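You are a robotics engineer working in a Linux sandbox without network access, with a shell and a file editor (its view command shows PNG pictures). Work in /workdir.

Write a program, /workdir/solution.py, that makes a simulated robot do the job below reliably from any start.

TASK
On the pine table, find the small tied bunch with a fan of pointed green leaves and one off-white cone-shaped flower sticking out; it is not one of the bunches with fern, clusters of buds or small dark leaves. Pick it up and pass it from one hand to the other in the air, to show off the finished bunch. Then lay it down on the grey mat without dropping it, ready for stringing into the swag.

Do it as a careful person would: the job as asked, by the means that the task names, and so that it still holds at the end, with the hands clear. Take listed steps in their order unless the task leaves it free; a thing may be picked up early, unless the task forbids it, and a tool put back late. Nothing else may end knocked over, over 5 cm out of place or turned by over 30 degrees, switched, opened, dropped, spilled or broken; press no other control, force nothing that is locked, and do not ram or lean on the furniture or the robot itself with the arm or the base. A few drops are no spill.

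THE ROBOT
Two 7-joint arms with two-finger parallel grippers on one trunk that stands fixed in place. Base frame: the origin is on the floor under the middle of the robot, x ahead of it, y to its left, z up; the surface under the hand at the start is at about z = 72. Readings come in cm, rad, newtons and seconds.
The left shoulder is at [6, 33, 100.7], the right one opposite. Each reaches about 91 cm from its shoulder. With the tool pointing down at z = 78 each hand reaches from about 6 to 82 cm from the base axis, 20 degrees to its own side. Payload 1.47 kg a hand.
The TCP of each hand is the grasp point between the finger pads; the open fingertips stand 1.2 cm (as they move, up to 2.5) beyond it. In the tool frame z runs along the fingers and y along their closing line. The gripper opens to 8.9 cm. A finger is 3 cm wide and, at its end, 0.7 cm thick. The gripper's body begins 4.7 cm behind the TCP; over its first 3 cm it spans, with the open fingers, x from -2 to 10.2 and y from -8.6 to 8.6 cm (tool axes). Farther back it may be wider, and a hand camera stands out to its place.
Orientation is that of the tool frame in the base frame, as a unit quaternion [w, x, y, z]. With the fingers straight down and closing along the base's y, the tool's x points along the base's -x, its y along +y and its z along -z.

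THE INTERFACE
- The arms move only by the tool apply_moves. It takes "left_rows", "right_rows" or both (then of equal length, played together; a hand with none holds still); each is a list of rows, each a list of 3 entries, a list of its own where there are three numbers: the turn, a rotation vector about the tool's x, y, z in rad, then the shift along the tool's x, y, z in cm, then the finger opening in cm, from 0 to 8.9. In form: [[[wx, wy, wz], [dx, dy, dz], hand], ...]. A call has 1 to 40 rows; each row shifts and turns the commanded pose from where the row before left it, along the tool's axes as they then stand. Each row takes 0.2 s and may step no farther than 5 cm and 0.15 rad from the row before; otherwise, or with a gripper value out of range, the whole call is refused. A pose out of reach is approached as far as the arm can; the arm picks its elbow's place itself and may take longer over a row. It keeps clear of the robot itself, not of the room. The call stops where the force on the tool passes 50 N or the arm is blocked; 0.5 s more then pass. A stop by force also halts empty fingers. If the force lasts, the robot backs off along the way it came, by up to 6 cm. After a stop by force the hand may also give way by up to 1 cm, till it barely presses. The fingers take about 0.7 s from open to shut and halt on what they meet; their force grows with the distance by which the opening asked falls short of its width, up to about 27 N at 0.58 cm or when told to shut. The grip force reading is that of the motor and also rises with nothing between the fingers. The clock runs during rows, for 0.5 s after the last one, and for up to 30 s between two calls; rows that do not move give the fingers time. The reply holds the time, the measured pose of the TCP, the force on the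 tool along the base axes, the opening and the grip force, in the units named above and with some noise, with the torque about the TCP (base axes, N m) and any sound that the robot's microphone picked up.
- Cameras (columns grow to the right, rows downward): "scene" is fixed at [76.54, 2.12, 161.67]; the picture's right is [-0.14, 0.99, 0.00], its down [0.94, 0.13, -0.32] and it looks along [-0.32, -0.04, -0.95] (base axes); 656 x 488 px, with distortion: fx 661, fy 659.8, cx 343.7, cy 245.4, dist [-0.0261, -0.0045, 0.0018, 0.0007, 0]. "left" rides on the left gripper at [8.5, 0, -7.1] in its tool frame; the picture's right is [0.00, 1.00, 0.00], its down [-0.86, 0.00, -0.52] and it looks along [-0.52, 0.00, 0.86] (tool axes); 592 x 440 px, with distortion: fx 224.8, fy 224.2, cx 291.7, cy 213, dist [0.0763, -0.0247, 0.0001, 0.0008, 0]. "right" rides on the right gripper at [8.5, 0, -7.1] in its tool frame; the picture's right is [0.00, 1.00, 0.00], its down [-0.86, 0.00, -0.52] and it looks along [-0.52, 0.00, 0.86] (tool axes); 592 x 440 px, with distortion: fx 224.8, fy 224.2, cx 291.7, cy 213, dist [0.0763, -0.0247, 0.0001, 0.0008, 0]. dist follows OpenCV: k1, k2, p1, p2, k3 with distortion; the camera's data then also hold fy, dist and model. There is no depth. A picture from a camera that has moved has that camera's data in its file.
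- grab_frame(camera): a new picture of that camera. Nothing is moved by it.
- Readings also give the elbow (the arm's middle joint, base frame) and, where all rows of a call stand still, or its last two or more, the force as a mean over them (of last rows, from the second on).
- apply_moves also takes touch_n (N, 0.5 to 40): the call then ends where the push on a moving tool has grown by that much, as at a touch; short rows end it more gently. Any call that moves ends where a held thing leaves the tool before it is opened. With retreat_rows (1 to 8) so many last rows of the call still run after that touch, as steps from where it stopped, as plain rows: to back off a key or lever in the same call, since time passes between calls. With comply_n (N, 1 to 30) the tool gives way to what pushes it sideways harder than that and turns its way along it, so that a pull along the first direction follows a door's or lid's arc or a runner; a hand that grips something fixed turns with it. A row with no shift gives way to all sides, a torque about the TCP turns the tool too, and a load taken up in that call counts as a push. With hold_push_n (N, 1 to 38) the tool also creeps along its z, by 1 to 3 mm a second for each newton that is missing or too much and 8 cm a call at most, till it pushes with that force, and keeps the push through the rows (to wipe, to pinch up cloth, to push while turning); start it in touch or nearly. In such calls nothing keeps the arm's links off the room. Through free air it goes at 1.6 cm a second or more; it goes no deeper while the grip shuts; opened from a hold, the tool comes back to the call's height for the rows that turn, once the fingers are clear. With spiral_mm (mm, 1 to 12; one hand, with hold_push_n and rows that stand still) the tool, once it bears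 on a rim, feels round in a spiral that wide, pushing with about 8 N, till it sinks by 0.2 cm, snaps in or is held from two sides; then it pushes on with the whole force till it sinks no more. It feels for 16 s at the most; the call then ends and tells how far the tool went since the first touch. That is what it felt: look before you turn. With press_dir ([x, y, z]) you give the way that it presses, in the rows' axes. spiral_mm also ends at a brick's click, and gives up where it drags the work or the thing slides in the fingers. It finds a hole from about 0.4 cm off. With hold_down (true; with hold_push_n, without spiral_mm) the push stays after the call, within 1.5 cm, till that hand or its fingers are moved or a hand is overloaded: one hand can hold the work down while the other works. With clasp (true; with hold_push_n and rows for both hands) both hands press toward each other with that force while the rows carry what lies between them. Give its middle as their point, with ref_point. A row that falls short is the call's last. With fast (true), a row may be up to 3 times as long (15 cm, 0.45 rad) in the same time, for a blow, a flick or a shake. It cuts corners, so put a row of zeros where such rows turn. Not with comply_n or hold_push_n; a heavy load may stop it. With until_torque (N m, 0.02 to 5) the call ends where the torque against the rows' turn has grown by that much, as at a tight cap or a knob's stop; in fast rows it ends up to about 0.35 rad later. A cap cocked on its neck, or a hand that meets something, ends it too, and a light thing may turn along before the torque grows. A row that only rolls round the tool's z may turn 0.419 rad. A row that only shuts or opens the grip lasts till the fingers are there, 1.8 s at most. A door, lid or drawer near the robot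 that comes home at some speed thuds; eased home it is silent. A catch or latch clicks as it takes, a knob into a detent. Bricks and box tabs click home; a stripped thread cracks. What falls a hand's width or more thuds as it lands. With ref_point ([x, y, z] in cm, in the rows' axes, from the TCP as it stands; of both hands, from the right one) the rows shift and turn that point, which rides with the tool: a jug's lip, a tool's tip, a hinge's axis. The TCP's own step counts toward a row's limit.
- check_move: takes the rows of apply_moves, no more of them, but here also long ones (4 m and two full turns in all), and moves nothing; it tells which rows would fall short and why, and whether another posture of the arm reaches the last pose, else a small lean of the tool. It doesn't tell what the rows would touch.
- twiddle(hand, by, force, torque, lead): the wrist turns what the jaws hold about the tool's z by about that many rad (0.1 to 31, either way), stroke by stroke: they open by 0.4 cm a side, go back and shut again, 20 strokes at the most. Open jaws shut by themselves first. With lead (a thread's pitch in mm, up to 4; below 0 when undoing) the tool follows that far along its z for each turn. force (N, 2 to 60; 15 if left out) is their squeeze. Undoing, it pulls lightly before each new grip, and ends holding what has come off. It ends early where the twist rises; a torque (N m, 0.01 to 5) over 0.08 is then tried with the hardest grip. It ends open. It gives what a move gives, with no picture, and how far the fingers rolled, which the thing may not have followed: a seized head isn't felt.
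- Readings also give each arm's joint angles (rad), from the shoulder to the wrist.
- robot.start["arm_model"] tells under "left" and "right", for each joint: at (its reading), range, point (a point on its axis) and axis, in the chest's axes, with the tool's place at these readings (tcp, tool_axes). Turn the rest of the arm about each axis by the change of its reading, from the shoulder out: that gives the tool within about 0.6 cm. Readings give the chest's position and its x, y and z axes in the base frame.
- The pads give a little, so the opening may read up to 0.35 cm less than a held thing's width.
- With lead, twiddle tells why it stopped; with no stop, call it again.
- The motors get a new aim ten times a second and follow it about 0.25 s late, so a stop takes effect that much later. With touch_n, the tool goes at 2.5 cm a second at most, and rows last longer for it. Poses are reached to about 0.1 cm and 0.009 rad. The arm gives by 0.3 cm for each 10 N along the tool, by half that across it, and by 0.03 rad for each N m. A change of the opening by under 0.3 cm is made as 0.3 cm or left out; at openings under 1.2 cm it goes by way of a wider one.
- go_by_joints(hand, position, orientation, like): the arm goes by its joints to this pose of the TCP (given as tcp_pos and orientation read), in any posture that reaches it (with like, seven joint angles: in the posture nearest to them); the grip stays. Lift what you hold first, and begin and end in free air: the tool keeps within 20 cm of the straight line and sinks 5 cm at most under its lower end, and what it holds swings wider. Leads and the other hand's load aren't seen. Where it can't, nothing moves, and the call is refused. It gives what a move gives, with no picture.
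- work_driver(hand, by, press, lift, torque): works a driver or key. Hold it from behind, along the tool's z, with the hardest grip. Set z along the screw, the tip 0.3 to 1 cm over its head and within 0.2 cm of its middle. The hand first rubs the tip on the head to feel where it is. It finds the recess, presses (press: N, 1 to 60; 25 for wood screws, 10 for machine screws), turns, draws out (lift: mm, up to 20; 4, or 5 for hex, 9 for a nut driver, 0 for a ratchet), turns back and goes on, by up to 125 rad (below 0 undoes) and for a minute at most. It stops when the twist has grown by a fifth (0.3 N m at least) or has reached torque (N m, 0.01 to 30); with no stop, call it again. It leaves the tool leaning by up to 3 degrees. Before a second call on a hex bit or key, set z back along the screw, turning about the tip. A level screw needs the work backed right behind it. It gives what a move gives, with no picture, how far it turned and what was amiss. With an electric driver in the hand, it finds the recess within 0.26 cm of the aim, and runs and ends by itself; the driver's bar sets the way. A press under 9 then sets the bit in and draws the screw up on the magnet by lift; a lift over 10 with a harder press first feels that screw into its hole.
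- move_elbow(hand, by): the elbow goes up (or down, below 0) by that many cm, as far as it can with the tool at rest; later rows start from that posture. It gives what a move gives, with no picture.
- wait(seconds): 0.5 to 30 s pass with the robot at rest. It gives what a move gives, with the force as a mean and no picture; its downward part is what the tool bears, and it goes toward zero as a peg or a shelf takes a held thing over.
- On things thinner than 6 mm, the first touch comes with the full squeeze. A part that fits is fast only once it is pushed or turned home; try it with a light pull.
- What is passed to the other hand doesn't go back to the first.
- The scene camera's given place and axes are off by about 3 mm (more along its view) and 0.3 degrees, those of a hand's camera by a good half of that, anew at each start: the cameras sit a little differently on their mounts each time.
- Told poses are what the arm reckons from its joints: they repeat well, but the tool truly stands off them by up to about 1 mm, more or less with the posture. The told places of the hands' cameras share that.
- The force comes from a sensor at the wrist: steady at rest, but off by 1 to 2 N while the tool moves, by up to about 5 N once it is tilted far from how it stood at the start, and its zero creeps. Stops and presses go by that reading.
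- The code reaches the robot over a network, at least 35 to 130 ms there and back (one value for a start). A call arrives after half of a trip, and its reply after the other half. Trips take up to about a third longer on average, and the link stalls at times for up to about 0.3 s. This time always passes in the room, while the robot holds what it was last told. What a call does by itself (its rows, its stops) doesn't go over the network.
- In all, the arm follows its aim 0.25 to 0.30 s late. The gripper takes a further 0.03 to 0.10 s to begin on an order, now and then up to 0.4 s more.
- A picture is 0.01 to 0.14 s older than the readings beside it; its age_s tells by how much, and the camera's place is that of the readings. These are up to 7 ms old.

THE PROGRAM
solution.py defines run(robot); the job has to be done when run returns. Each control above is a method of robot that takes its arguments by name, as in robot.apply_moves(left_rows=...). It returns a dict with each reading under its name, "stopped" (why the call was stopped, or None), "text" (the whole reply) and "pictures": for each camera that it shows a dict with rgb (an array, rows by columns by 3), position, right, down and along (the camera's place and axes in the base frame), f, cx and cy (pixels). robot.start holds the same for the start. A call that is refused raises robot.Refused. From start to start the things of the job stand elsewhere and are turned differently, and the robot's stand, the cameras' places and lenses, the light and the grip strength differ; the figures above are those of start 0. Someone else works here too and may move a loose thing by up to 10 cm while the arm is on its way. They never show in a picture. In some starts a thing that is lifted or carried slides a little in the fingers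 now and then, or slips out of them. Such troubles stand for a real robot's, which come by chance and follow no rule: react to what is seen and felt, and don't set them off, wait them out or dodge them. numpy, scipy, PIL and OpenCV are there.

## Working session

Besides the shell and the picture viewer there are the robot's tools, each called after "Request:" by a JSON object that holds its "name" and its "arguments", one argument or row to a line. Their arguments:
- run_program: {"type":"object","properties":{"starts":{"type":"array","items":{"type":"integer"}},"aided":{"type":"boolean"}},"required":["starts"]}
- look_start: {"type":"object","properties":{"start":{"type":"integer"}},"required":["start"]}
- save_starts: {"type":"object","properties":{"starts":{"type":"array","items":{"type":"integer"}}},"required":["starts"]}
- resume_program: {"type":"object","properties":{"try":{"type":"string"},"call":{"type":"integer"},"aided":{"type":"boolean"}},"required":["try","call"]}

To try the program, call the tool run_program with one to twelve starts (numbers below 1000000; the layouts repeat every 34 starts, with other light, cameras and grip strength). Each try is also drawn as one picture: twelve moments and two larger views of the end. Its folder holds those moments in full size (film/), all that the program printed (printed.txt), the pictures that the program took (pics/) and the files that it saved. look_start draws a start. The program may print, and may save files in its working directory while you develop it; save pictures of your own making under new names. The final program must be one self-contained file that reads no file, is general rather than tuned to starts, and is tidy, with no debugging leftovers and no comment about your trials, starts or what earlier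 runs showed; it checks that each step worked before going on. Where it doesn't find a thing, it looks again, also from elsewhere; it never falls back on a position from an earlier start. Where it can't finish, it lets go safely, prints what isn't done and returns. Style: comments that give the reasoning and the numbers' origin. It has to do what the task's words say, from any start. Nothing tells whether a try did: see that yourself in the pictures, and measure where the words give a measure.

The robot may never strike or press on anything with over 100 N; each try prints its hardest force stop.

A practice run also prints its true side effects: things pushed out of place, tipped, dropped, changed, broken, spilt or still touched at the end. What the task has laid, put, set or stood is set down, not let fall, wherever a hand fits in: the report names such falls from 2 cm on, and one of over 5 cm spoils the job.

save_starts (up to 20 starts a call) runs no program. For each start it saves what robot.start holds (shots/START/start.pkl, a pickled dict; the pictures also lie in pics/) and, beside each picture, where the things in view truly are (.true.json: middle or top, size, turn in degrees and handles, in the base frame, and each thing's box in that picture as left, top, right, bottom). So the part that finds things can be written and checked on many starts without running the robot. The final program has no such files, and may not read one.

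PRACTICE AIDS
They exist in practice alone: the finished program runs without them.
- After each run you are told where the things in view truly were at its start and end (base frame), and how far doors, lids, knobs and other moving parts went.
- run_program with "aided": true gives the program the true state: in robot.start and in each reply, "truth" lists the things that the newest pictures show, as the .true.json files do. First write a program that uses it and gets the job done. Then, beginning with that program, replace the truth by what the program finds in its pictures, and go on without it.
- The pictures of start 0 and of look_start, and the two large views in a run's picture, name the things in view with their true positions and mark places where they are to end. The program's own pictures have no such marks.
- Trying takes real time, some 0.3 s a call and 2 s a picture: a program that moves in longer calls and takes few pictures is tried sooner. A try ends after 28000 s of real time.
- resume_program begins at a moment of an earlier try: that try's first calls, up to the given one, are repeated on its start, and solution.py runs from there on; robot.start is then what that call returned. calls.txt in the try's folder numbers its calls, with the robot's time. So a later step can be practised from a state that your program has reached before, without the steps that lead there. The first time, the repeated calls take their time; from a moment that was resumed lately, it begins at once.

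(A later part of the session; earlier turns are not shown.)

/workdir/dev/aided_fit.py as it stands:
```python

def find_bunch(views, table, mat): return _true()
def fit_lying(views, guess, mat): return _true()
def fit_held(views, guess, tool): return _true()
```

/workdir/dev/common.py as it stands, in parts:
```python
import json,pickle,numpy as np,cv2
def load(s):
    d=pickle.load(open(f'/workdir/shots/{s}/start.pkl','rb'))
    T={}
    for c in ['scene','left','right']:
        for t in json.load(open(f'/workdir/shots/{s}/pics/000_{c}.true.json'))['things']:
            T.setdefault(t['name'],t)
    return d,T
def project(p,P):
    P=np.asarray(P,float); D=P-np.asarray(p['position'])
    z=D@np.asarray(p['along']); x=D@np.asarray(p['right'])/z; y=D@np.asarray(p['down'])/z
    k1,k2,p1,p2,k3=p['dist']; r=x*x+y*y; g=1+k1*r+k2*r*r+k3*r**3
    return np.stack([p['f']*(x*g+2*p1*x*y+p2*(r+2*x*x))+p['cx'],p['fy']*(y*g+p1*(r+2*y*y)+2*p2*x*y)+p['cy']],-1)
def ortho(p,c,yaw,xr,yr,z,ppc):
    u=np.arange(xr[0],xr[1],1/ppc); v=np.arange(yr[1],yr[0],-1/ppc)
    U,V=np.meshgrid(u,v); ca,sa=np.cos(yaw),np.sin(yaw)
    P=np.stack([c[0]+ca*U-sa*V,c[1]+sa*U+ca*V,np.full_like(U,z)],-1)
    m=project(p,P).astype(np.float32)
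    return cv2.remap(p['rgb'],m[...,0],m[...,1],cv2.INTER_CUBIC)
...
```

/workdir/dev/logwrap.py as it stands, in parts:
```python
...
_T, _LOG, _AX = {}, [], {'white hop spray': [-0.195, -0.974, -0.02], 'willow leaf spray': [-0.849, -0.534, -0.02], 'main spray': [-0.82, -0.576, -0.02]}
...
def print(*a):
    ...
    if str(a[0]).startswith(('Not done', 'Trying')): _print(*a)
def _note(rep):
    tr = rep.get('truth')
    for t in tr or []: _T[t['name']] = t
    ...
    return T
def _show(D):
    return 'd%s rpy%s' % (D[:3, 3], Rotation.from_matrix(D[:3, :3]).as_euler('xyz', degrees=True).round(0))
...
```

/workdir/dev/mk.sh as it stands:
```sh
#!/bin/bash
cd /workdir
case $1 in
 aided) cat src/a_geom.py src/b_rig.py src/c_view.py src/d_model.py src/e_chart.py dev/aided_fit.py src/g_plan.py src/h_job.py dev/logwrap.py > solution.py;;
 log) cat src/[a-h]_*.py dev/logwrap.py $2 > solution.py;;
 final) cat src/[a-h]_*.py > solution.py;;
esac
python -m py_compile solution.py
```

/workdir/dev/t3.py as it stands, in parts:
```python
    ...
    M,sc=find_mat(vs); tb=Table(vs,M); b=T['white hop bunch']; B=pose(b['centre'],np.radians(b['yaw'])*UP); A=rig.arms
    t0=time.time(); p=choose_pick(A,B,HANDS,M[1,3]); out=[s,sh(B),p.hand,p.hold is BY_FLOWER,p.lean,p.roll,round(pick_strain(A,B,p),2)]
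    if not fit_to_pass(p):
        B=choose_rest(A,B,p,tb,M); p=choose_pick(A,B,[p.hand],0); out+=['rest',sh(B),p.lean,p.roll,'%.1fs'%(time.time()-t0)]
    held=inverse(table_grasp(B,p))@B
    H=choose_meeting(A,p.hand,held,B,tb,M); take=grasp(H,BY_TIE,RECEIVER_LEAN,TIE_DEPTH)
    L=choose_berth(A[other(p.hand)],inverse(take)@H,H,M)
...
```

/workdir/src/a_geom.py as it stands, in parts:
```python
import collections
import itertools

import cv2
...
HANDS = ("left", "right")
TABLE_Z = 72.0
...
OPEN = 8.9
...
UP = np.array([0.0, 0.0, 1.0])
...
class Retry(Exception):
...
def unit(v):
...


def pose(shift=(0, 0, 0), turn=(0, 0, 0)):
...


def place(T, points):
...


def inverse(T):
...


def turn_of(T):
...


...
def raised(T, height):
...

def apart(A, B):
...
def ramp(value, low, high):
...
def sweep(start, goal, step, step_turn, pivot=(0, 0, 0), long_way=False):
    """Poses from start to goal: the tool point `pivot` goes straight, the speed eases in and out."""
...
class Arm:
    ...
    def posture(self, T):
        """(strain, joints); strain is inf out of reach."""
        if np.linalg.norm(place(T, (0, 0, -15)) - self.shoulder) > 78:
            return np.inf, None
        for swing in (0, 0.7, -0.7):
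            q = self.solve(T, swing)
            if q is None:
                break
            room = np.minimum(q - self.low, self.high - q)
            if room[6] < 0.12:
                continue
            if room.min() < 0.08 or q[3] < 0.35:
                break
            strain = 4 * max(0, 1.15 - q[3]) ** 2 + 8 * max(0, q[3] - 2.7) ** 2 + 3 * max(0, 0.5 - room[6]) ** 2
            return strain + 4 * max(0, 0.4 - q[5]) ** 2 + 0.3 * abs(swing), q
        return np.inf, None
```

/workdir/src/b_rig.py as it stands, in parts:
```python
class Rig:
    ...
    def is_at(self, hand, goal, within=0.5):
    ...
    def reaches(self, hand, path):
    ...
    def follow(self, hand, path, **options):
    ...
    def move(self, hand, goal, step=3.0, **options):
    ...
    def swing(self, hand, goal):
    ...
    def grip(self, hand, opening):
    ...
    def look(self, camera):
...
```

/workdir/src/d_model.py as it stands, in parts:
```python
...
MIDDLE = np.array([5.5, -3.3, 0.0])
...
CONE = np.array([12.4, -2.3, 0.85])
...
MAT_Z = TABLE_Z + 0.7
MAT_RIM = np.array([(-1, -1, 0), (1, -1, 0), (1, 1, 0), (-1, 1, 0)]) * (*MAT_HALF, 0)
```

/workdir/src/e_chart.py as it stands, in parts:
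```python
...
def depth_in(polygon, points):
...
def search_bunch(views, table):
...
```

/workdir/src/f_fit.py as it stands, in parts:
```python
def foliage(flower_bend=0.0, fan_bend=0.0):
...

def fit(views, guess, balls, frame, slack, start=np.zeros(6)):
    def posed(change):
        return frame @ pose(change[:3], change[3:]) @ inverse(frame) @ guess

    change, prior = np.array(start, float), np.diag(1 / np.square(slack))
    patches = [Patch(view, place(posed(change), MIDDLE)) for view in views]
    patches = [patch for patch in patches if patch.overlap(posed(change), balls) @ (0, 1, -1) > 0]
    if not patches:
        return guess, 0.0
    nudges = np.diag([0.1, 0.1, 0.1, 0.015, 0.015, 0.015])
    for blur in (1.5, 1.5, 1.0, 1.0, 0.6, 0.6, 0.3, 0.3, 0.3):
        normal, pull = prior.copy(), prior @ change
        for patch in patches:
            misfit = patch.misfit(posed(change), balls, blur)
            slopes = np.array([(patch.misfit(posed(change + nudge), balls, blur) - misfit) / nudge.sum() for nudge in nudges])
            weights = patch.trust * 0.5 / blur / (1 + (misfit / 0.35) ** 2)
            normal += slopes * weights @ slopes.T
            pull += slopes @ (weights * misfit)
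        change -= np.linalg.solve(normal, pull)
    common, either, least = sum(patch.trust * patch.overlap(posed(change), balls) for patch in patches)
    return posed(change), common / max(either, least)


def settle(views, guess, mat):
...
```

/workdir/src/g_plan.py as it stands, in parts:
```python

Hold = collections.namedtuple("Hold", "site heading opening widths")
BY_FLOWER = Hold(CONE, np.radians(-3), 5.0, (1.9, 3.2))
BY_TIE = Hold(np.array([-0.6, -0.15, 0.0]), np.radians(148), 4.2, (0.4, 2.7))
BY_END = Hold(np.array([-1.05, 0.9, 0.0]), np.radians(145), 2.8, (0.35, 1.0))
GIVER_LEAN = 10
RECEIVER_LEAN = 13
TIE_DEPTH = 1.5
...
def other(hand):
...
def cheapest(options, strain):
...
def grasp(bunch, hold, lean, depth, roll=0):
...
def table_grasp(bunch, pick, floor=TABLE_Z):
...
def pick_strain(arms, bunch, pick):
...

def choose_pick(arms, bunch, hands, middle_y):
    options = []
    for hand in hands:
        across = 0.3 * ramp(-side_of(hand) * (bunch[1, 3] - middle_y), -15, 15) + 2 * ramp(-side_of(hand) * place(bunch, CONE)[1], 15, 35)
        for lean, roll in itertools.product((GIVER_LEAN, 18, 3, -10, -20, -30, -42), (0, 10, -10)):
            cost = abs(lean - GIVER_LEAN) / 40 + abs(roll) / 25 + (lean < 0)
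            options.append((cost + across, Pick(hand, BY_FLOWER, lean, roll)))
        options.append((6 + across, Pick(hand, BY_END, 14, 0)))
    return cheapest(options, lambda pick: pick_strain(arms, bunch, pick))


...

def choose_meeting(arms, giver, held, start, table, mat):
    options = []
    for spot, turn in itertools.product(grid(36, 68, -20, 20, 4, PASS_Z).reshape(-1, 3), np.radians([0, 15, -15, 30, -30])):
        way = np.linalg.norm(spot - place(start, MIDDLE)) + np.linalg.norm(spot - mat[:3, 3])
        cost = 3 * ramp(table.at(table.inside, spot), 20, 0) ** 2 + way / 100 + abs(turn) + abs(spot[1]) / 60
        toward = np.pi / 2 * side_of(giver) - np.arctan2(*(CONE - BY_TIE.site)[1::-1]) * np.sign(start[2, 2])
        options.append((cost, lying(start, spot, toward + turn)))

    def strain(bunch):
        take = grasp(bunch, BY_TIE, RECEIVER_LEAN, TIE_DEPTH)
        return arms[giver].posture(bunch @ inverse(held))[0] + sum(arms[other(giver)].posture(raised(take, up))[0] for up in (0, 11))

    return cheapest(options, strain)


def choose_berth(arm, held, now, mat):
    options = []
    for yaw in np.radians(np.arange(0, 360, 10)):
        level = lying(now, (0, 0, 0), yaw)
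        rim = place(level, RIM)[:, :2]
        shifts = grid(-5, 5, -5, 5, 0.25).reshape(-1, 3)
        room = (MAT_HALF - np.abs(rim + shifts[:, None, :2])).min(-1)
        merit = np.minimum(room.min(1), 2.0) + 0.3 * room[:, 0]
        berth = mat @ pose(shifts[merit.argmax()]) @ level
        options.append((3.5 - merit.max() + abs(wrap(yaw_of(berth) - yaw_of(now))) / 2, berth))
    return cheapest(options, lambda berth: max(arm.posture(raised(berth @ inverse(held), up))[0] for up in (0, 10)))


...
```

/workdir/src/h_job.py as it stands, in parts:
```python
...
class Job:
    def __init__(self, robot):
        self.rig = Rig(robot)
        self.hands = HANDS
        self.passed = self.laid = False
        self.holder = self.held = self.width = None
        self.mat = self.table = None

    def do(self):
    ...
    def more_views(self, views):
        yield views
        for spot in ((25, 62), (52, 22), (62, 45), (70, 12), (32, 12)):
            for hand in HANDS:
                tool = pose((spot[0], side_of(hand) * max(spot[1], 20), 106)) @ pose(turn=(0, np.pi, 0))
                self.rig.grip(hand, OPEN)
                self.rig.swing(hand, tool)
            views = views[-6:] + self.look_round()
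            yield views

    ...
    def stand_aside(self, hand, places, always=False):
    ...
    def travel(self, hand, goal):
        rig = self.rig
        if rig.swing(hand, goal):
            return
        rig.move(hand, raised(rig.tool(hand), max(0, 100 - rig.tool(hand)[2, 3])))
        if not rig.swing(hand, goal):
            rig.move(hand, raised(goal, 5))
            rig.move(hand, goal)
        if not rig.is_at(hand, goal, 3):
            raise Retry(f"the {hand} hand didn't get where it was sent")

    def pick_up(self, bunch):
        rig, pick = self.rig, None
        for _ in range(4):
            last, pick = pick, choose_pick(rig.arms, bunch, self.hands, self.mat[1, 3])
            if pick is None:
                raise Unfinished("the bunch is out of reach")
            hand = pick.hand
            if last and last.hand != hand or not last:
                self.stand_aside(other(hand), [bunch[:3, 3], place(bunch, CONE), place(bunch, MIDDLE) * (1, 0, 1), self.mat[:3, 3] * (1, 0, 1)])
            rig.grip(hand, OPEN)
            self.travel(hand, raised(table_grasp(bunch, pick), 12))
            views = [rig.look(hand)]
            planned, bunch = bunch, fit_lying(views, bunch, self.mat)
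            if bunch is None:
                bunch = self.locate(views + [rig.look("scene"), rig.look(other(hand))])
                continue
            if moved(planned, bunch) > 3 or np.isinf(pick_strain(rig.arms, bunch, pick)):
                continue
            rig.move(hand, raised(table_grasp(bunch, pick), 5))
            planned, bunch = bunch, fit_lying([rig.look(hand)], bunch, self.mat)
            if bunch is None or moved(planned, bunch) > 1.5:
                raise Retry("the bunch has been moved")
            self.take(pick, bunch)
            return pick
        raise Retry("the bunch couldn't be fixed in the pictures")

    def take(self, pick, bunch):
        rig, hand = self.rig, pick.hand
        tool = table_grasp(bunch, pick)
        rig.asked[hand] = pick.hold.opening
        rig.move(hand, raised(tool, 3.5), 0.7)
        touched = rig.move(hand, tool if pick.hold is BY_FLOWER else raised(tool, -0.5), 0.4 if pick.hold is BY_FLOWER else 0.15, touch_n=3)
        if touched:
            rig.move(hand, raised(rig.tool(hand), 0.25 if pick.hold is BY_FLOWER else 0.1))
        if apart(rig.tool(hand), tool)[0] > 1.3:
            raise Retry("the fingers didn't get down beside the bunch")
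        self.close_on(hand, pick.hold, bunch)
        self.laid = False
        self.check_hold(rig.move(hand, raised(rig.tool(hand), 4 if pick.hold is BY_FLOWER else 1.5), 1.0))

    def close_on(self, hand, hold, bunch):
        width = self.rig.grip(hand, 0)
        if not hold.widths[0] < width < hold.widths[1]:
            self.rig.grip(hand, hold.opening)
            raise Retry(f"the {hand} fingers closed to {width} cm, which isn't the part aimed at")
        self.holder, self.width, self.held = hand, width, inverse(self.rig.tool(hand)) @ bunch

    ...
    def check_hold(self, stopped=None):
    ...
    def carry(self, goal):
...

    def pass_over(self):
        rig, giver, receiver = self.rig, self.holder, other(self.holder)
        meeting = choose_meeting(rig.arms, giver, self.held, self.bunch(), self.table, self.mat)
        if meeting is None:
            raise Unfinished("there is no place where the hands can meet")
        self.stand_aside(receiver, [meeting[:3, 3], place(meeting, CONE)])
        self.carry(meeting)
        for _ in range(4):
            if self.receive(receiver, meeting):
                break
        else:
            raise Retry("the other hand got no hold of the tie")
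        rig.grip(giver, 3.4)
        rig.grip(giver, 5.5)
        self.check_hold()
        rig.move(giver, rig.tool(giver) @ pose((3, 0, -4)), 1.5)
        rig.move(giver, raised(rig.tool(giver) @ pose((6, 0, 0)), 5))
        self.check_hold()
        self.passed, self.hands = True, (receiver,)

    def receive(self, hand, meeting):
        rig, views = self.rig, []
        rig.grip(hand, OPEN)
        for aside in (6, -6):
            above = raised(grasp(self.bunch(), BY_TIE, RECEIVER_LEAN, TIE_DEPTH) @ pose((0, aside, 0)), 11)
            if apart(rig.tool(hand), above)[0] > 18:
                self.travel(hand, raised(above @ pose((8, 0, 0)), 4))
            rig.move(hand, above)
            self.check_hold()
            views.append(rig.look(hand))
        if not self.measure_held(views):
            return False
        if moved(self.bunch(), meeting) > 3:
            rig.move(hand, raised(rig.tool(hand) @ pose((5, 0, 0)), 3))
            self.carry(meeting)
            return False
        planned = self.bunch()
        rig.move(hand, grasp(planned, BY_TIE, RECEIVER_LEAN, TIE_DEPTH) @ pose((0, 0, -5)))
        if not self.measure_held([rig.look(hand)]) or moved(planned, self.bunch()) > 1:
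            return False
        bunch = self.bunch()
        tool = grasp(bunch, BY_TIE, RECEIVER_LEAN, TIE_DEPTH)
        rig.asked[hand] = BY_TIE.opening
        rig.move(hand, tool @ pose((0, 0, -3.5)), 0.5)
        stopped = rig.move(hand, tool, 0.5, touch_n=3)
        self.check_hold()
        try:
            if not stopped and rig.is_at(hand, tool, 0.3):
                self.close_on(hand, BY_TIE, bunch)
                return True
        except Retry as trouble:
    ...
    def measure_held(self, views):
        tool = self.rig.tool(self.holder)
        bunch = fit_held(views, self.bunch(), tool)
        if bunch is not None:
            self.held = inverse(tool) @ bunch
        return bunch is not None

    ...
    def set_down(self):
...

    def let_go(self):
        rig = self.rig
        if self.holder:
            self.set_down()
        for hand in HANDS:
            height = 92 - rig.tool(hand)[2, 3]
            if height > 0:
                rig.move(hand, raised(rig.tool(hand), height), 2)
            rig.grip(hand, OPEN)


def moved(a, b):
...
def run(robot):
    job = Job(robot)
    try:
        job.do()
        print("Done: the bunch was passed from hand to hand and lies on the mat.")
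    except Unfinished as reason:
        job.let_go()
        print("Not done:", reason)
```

```bash
cd /workdir && head -12 runs/009_start7/trace.txt | cut -c1-330; python dev/t3.py $(seq 0 19)
```

```text
  1   3.0 r pick_up/stand_aside/travel/swing   [ -6.48 -79.36 103.74] op 8.89/8.89
  2   4.0 l pick_up/grip                       [45.78 -6.78 98.86] op 8.89/8.89
   REFUSED go_by_joints it found no way there; nothing moved
  3   4.9 l pick_up/travel/move                [45.76 -6.74 99.96] op 8.89/8.89
   REFUSED go_by_joints it found no way there; nothing moved
  4   8.2 l pick_up/travel/move                [ 26.88 -29.51  93.83] op 8.89/8.89
  5   9.0 l pick_up/travel/move                [ 26.86 -29.51  93.84] op 8.89/8.89
Trying again: the left hand didn't get where it was sent
  6  10.1 l let_go/grip                        [ 26.86 -29.51  93.84] op 8.89/8.89
  7  11.1 r let_go/grip                        [ -6.43 -79.35 103.73] op 8.89/8.89
 11  13.1 l pick_up/grip                       [ 26.87 -29.51  93.84] op 8.89/8.89
   REFUSED go_by_joints it found no way there; nothing moved
0 [ 65.2 -14.7]  157 right True 10 0 0.0 meet [60.  0.]  -80 20.7 lay [52.5 17.2]  -85 tie [ 2.6 -3.1] rim 2.1 0.1s [ 42.7  42.9 103.7] [ 44.  -33.  103.7]
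1 [46.7  3.1]  123 right True 10 0 0.0 meet [60.  4.]  -80 19.5 lay [59.  17.2]  -85 tie [ 2.6 -3.1] rim 2.1 0.1s [ 38.9  52.  103.7] [ 44.  -33.  103.7]
2 [ 57.5 -19.6] -174 right True 10 0 0.31 meet [60.  0.]  -80 21.0 lay [56.  14.2]  -85 tie [ 2.6 -3.1] rim 2.1 0.1s [ 42.7  42.8 103.7] [ 44.  -33.  103.7]
3 [34.   4.5] -128 left True 10 0 0.0 meet [56.  8.]   99 18.9 lay [57.3 27.9]   94 tie [-3.1  3.1] rim 2.0 0.1s [ 42.7 -42.8 103.7] [ 39.9  67.  103.7]
4 [ 67.  -29.9]  -92 right True 10 0 0.0 meet [64.  0.]  -80 18.6 lay [55.5 21.2]  -85 tie [ 2.6 -3.1] rim 2.1 0.1s [ 42.7  42.8 103.7] [ 44.  -33.  103.7]
5 [ 75.1 -28. ]  -23 right True -20 0 0.02 rest [ 72.1 -28. ] -103 10 0 0.8s meet [60.  0.]  -80 25.6 lay [56.   6.7]  -85 tie [ 2.6 -3.1] rim 2.1 0.8s [ 42.7  42.9 103.7] [ 44.  -33.  103.7]
6 [ 47.9 -12.3]  -83 right True 10 0 0.0 meet [60.  0.]  -80 20.7 lay [59.5 10.7]  -85 tie [ 2.6 -3.1] rim 2.1 0.1s [ 42.7  42.8 103.7] [ 44.  -33.  103.7]
7 [ 25.2 -42.5]  115 left True 10 0 0.25 meet [ 44. -20.]   99 20.5 lay [ 54. -18.]  140 tie [-4.1 -4.1] rim 2.0 0.1s [ -6.4 -79.4 103.7] [ 44.   33.  103.7]
8 [82.4 -7.3]   50 right True -42 -10 1.22 rest [ 70.4 -13.3]  109 10 0 1.1s meet [64.  0.]  -80 19.3 lay [52.  24.2]  -85 tie [ 2.6 -3.1] rim 2.1 1.2s [ 42.7  42.8 103.7] [ 44.  -33.  103.7]
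9 [ 67.4 -15.7]   24 right True -10 0 0.0 rest [ 58.4 -15.7]   23 10 0 0.8s meet [60.  0.]  -80 21.4 lay [52.  17.2]  -85 tie [ 2.6 -3.1] rim 2.1 0.8s [ 42.7  42.8 103.7] [ 44.  -33.  103.7]
10 [ 78.3 -16.2]   42 right True -30 0 0.08 rest [ 72.3 -22.2]  101 10 0 0.9s meet [64.  0.]  -80 19.6 lay [59.  17.2]  -85 tie [ 2.6 -3.1] rim 2.1 1.0s [ 42.7  42.8 103.7] [ 44.  -33.  103.7]
11 [ 33.  -52.6]  -28 right True 10 0 0.0 meet [ 48. -16.]  -80 19.3 lay [ 53. -22.]  -40 tie [4.1 1.6] rim 2.1 0.1s [ 44.   33.  103.7] [ 32.9 -59.9 103.7]
12 [46.1  3.1]    3 right True 10 0 0.0 meet [60.  4.]  -80 18.9 lay [52.  24.2]  -85 tie [ 2.6 -3.1] rim 2.1 0.1s [ 38.9  52.  103.7] [ 44.  -33.  103.7]
13 [ 67.2 -13.9]  160 right True 10 0 0.0 meet [64.  0.]  -80 19.3 lay [52.  24.7]  -85 tie [ 2.6 -3.1] rim 2.1 0.1s [ 42.7  42.8 103.7] [ 44.  -33.  103.7]
14 [ 68.6 -14.6]  126 right True 10 0 0.0 meet [64.  0.]  -80 19.6 lay [55.  20.2]  -85 tie [ 2.6 -3.1] rim 2.1 0.1s [ 42.7  42.8 103.7] [ 44.  -33.  103.7]
15 [ 72.1 -17.1]   66 right True 3 -10 0.21 meet [60.  4.]  -80 19.3 lay [55.5 20.7]  -85 tie [ 2.6 -3.1] rim 2.1 0.1s [ 38.9  52.  103.7] [ 44.  -33.  103.7]
16 [ 33.6 -23.6]  -85 right True 10 0 0.19 meet [44.  0.]  -80 22.5 lay [49.  15.5] -130 tie [ 2.6 -3.1] rim 2.1 0.1s [ 52.4  45.4 103.7] [ 54.  -33.  103.7]
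17 [ 51.7 -12.5] -119 right True 10 0 0.04 meet [64.  0.]  -80 19.3 lay [65.5 10.2]  -85 tie [ 2.6 -3.1] rim 2.1 0.1s [ 42.7  42.8 103.7] [ 44.  -33.  103.7]
18 [ 85.8 -18.4]  133 right True 18 -10 0.2 meet [64.  0.]  -80 19.3 lay [63.  13.7]  -85 tie [ 2.6 -3.1] rim 2.1 0.1s [ 42.7  42.8 103.7] [ 44.  -33.  103.7]
19 [ 49.7 -10.1] -124 right True 10 0 0.1 meet [64.  0.]  -80 19.3 lay [66.  10.2]  -85 tie [ 2.6 -3.1] rim 2.1 0.1s [ 42.7  42.8 103.7] [ 44.  -33.  103.7]
```

```bash
cd /workdir && python - <<'E'
def sub(f,a,b,n=1):
    s=open(f).read(); assert s.count(a)>=1,(f,a); open(f,'w').write(s.replace(a,b) if n==0 else s.replace(a,b,n))
# geometry: keep off the other shoulder
sub('src/a_geom.py',"""        if np.linalg.norm(place(T, (0, 0, -15)) - self.shoulder) > 78:
            return np.inf, None
""","""        gap = np.linalg.norm((place(T, [(0, 0, 0), (0, 0, -20)]) - self.shoulder * (1, -1, 1))[:, :2], axis=1).min()
        if gap < 25 or np.linalg.norm(place(T, (0, 0, -15)) - self.shoulder) > 78:
            return np.inf, None
""")
sub('src/a_geom.py',"return strain + 4 * max(0, 0.4 - q[5]) ** 2 + 0.3 * abs(swing), q","return strain + 4 * max(0, 0.4 - q[5]) ** 2 + 2 * ramp(gap, 35, 25) ** 2 + 0.3 * abs(swing), q")
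# fits
open('src/f_fit.py','a').write('''

def find_bunch(views, table, mat):
    fits = []
    for score, guess in search_bunch(views, table):
        on_mat = depth_in(place(mat, MAT_RIM), place(guess, MIDDLE)) > 0
        bunch, overlap = settle(views, raised(guess, on_mat * (MAT_Z - TABLE_Z)), mat)
        fits.append((score + overlap + 0.03 * np.sign(guess[2, 2]), bunch))
    merit, bunch = max(fits, key=lambda pair: pair[0])
    return bunch if merit > 1.38 else None


def fit_lying(views, guess, mat):
    bunch, overlap = settle(views, guess, mat)
    return bunch if overlap > 0.68 else None


def fit_held(views, guess, tool, hold):
    balls, pads = foliage(*hold.bends), tool @ pose((0, 0, 1.4))
    bunch, overlap = fit(views, guess, balls, pads, hold.slack)
    for pitch in (0.5, -0.5, 1.0, -1.0):
        if overlap < 0.65:
            swung = pads @ pose(turn=(0, pitch, 0)) @ inverse(pads) @ guess
            bunch, overlap = max((bunch, overlap), fit(views, swung, balls, pads, hold.slack), key=lambda pair: pair[1])
    return bunch if overlap > 0.55 else None
''')
sub('src/f_fit.py',"def fit(views, guess, balls, frame, slack, start=np.zeros(6)):","def fit(views, guess, balls, frame, slack):")
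sub('src/f_fit.py',"change, prior = np.array(start, float),","change, prior = np.zeros(6),")
g='src/g_plan.py'
sub(g,'"site heading opening widths")','"site heading opening widths bends slack")')
sub(g,"5.0, (1.9, 3.2))","5.0, (1.9, 3.2), (3.1, -2.2), (1, 0.3, 1, 0.12, 0.3, 0.12))")
sub(g,"4.2, (0.4, 2.7))","4.2, (0.4, 2.7), (-1.3, -2.2), (0.5, 0.5, 0.5, 0.2, 0.3, 0.2))")
sub(g,"2.8, (0.35, 1.0))","2.8, (0.35, 1.0), BY_TIE.bends, BY_TIE.slack)")
sub(g,"def choose_pick(arms, bunch, hands, middle_y):","def choose_pick(arms, bunch, hands, middle_y, failed):")
sub(g,"""    return cheapest(options, lambda pick: pick_strain(arms, bunch, pick))
""","""
    def strain(pick):
        alike = [miss for miss in failed if miss.hand == pick.hand and miss.hold is pick.hold]
        return pick_strain(arms, bunch, pick) + sum(0.3 + 2 * (abs(miss.lean - pick.lean) < 15) for miss in alike)

    return cheapest(options, strain)
""")
sub(g,"def choose_meeting(arms, giver, held, start, table, mat):","""def receiver_poses(bunch):
    take = grasp(bunch, BY_TIE, RECEIVER_LEAN, TIE_DEPTH)
    return take, raised(take @ pose((7, 0, 0)), 15), [raised(take @ pose((0, aside, 0)), 11) for aside in (6, -6)]


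def choose_meeting(arms, giver, held, start, table, mat, failed):""")
sub(g,"+ abs(turn) + abs(spot[1]) / 60\n","+ abs(turn) + abs(spot[1]) / 60\n        cost += sum(2 * ramp(np.linalg.norm(spot - place(miss, MIDDLE)), 12, 4) for miss in failed)\n")
sub(g,"""        take = grasp(bunch, BY_TIE, RECEIVER_LEAN, TIE_DEPTH)
        return arms[giver].posture(bunch @ inverse(held))[0] + sum(arms[other(giver)].posture(raised(take, up))[0] for up in (0, 11))
""","""        take, entry, lookouts = receiver_poses(bunch)
        giving = arms[giver].posture(bunch @ inverse(held))[0]
        return giving if np.isinf(giving) else giving + sum(arms[other(giver)].posture(tool)[0] for tool in [take, entry] + lookouts)
""")
sub(g,"""        berth = mat @ pose(shifts[merit.argmax()]) @ level
""","""        berth = mat @ pose(shifts[merit.argmax()]) @ level
        berth[:3, :3] = pose(turn=0.07 * np.cross(UP, unit(level[:3, :3] @ MIDDLE)) @ mat[:3, :3].T)[:3, :3] @ berth[:3, :3]
""")
h='src/h_job.py'
sub(h,"        self.holder = self.held = self.width = None\n        self.mat = self.table = None\n","        self.holder = self.hold = self.held = self.width = None\n        self.mat = self.table = self.vacated = None\n        self.failed_picks, self.failed_meetings = [], []\n")
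sub(h,"choose_pick(rig.arms, bunch, self.hands, self.mat[1, 3])","choose_pick(rig.arms, bunch, self.hands, self.mat[1, 3], self.failed_picks)")
sub(h,"""            self.travel(hand, raised(table_grasp(bunch, pick), 12))
""","""            if not self.travel(hand, raised(table_grasp(bunch, pick), 12)):
                self.failed_picks.append(pick)
                continue
""")
sub(h,"""        if rig.swing(hand, goal):
            return
        rig.move(hand, raised(rig.tool(hand), max(0, 100 - rig.tool(hand)[2, 3])))
        if not rig.swing(hand, goal):
            rig.move(hand, raised(goal, 5))
            rig.move(hand, goal)
        if not rig.is_at(hand, goal, 3):
            raise Retry(f"the {hand} hand didn't get where it was sent")
""","""        if not rig.swing(hand, goal):
            rig.move(hand, raised(rig.tool(hand), max(0, 100 - rig.tool(hand)[2, 3])))
            path = sweep(rig.tool(hand), goal, 3.0, 0.12)
            if not rig.swing(hand, goal) and rig.reaches(hand, path):
                rig.follow(hand, path)
        return rig.is_at(hand, goal, 2)
""")
sub(h,"""        if apart(rig.tool(hand), tool)[0] > 1.3:
            raise""","""        if apart(rig.tool(hand), tool)[0] > 1.3:
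            self.failed_picks.append(pick)
            raise""")
sub(h,"        self.laid = False\n        self.check_hold(","        self.laid, self.vacated = False, bunch\n        self.check_hold(")
sub(h,"self.holder, self.width, self.held = hand, width, inverse","self.holder, self.hold, self.width, self.held = hand, hold, width, inverse")
s=open(h).read()
a=s.index("    def pass_over(self):"); b=s.index("        rig.grip(giver, 3.4)")
s=s[:a]+'''    def pass_over(self):
        rig, giver, receiver = self.rig, self.holder, other(self.holder)
        for attempt in range(6):
            meeting = choose_meeting(rig.arms, giver, self.held, self.bunch(), self.table, self.mat, self.failed_meetings)
            if meeting is None:
                raise Retry("held like this, the bunch can't be offered to the other hand")
            if attempt == 0 or moved(self.bunch(), meeting) > 2:
                self.stand_aside(receiver, [meeting[:3, 3], place(meeting, CONE)], always=attempt > 0)
                self.carry(meeting)
            if self.receive(receiver, meeting):
                break
        else:
            raise Retry("the other hand got no hold of the tie")
'''+s[b:]
a=s.index("    def receive(self"); b=s.index("        rig.asked[hand] = BY_TIE.opening")
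s=s[:a]+'''    def receive(self, hand, meeting):
        rig, views = self.rig, []
        take, entry, lookouts = receiver_poses(self.bunch())
        rig.grip(hand, OPEN)
        if apart(rig.tool(hand), take)[0] > 18 and not self.travel(hand, entry):
            self.failed_meetings.append(meeting)
            return False
        for lookout in lookouts:
            self.check_hold(rig.move(hand, lookout))
            views.append(rig.look(hand))
        if not self.measure_held(views) or moved(self.bunch(), meeting) > 3:
            return False
        planned = self.bunch()
        rig.move(hand, receiver_poses(planned)[0] @ pose((0, 0, -5)))
        views.append(rig.look(hand))
        if not self.measure_held(views[-1:]) or moved(planned, self.bunch()) > 1.2:
            return False
        self.measure_held(views)
        bunch = self.bunch()
        tool = receiver_poses(bunch)[0]
'''+s[b:]
s=s.replace("bunch = fit_held(views, self.bunch(), tool)","bunch = fit_held(views, self.bunch(), tool, self.hold)")
a=s.index("    def let_go(self"); b=s.index("        for hand in HANDS:\n            height")
s=s[:a]+'''    def let_go(self):
        rig = self.rig
        if self.holder and not self.passed:
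            with contextlib.suppress(Retry):
                self.carry(raised(self.vacated, 5))
        if self.holder:
            with contextlib.suppress(Retry):
                self.set_down()
'''+s[b:]
s=s.replace("    except Unfinished as reason:","    except (Unfinished, robot.Refused) as reason:")
open(h,'w').write(s)
sub('src/a_geom.py',"import collections\n","import collections\nimport contextlib\n")
sub('dev/t3.py',"choose_pick(A,B,HANDS,M[1,3])","choose_pick(A,B,HANDS,M[1,3],[])")
sub('dev/t3.py',"choose_pick(A,B,[p.hand],0)","choose_pick(A,B,[p.hand],0,[])")
sub('dev/t3.py',"held,B,tb,M)","held,B,tb,M,[])")
# dev wrapper
w='dev/logwrap.py'
s=open(w).read()
a=s.index("def _note(rep):"); b=s.index("def _show(D):")
s=s[:a]+'''_NOW = {}
def _note(rep):
    tr = rep.get('truth')
    if tr is None: return
    _NOW.clear()
    for t in tr: _T[t['name']] = t; _NOW[t['name']] = t
def _true():
    if 'white hop bunch' not in _NOW: return None
    A, W = [], []
    for k, v in _AX.items():
        u = _NOW.get(k + ' of the white hop bunch')
        if u and 'axis' in u: A.append(unit(v)); W.append(unit(u['axis']))
    if len(A) < 2 or 'white hop spray of the white hop bunch' not in _NOW: return None
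    T = np.eye(4); T[:3, :3] = Rotation.align_vectors(W, A)[0].as_matrix(); T[:3, 3] = _NOW['white hop bunch']['centre']
    return T
_fit0, _Q = fit, []
def fit(*a):
    r = _fit0(*a); _Q.append(round(float(r[1]), 2)); return r
def _watch(f):
    def g(*a):
        _Q.clear(); r = f(*a); B = _true(); line = '     %s n=%d q=%s ' % (f.__name__, len(a[0]), _Q)
        if r is None: line += 'FIT none'
        elif B is not None:
            e = lambda P: (place(r, P) - place(B, P)) @ B[:3, :3]
            line += 'tie %s cone %s rot %s' % (e(BY_TIE.site), e(CONE), np.degrees(turn_of(inverse(B) @ r)).round(0))
            if moved(r, B) > 1.2: line += ' FIT off'
        print(line); return r
    return g
find_bunch, fit_lying, fit_held = _watch(find_bunch), _watch(fit_lying), _watch(fit_held)
'''+s[b:]
open(w,'w').write(s)
E
python dev/t3.py $(seq 0 19) | cut -c1-150; dev/mk.sh log
```

```text
0 [ 65.2 -14.7]  157 right True 10 0 0.0 meet [56.  0.]  -80 17.9 lay [52.5 17.2]  -84 tie [ 2.6 -3.1] rim 2.1 0.1s [ 42.7  42.9 103.7] [ 44.  -33.  1
1 [46.7  3.1]  123 right True 10 0 0.0 meet [56.  8.]  -80 19.3 lay [59.  17.2]  -84 tie [ 2.6 -3.1] rim 2.1 0.1s [ 38.9  52.  103.7] [ 44.  -33.  103
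2 [ 57.5 -19.6] -174 right True 10 0 0.31 meet [56.  0.]  -80 18.2 lay [56.  14.2]  -84 tie [ 2.6 -3.1] rim 2.1 0.1s [ 42.7  42.8 103.7] [ 44.  -33.  
3 [34.   4.5] -128 left True 10 0 0.0 meet [56.  8.]   99 18.9 lay [57.3 27.9]   95 tie [-3.1  3.1] rim 2.0 0.1s [ 42.7 -42.8 103.7] [ 39.9  67.  103.
4 [ 67.  -29.9]  -92 right True 10 0 0.0 meet [56.  8.]  -80 18.6 lay [55.5 21.2]  -84 tie [ 2.6 -3.1] rim 2.1 0.1s [ 38.9  52.  103.7] [ 44.  -33.  1
5 [ 75.1 -28. ]  -23 right True -20 0 0.02 rest [ 72.1 -28. ] -103 10 0 0.8s meet [56.  0.]  -80 22.8 lay [56.   6.7]  -84 tie [ 2.6 -3.1] rim 2.1 0.8
6 [ 47.9 -12.3]  -83 right True 10 0 0.0 meet [56.  0.]  -80 17.9 lay [59.5 10.7]  -84 tie [ 2.6 -3.1] rim 2.1 0.1s [ 42.7  42.8 103.7] [ 44.  -33.  1
7 [ 25.2 -42.5]  115 right True -30 10 0.32 rest [ 34.2 -42.5]   55 10 0 0.6s meet [ 44. -20.]  -80 20.5 lay [ 52.5 -22. ]  -39 tie [4.1 1.6] rim 2.1 
8 [82.4 -7.3]   50 right True -42 -10 1.22 rest [ 70.4 -13.3]  109 10 0 1.1s meet [56.  8.]  -80 19.3 lay [52.  24.2]  -84 tie [ 2.6 -3.1] rim 2.1 1.2
9 [ 67.4 -15.7]   24 right True -10 0 0.0 rest [ 58.4 -15.7]   23 10 0 0.7s meet [56.  0.]  -80 18.6 lay [52.  17.2]  -84 tie [ 2.6 -3.1] rim 2.1 0.8s
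10 [ 78.3 -16.2]   42 right True -30 0 0.08 rest [ 72.3 -22.2]  101 10 0 0.9s meet [60.  8.]  -80 22.4 lay [59.  17.2]  -84 tie [ 2.6 -3.1] rim 2.1 1.
11 [ 33.  -52.6]  -28 right True 10 0 0.0 meet [ 48. -16.]  -80 19.3 lay [ 53. -22.]  -39 tie [4.1 1.6] rim 2.1 0.1s [ 44.   33.  103.7] [ 32.9 -59.9 
12 [46.1  3.1]    3 right True 10 0 0.0 meet [56.  8.]  -80 18.9 lay [52.  24.2]  -84 tie [ 2.6 -3.1] rim 2.1 0.1s [ 38.9  52.  103.7] [ 44.  -33.  10
13 [ 67.2 -13.9]  160 right True 10 0 0.0 meet [56.  8.]  -80 19.3 lay [52.  24.7]  -84 tie [ 2.6 -3.1] rim 2.1 0.1s [ 38.9  52.  103.7] [ 44.  -33.  
14 [ 68.6 -14.6]  126 right True 10 0 0.0 meet [56.  8.]  -80 19.6 lay [55.  20.2]  -84 tie [ 2.6 -3.1] rim 2.1 0.1s [ 38.9  52.  103.7] [ 44.  -33.  
15 [ 72.1 -17.1]   66 right True 3 -10 0.21 meet [56.  8.]  -80 19.3 lay [55.5 20.7]  -84 tie [ 2.6 -3.1] rim 2.1 0.1s [ 38.9  52.  103.7] [ 44.  -33.
16 [ 33.6 -23.6]  -85 right True 10 0 0.19 meet [44.  0.]  -80 22.5 lay [49.  15.5] -129 tie [ 2.6 -3.1] rim 2.1 0.1s [ 52.4  45.4 103.7] [ 54.  -33. 
17 [ 51.7 -12.5] -119 right True 10 0 0.04 meet [56.  4.]  -80 16.1 lay [65.5 10.2]  -84 tie [ 2.6 -3.1] rim 2.1 0.1s [ 38.9  52.  103.7] [ 44.  -33. 
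18 [ 85.8 -18.4]  133 right True 18 -10 0.2 meet [60.  8.]  -80 22.1 lay [63.  13.7]  -84 tie [ 2.6 -3.1] rim 2.1 0.1s [ 38.9  52.  103.7] [ 44.  -33.
19 [ 49.7 -10.1] -124 right True 10 0 0.1 meet [56.  4.]  -80 16.5 lay [66.  10.2]  -84 tie [ 2.6 -3.1] rim 2.1 0.1s [ 38.9  52.  103.7] [ 44.  -33.  
```

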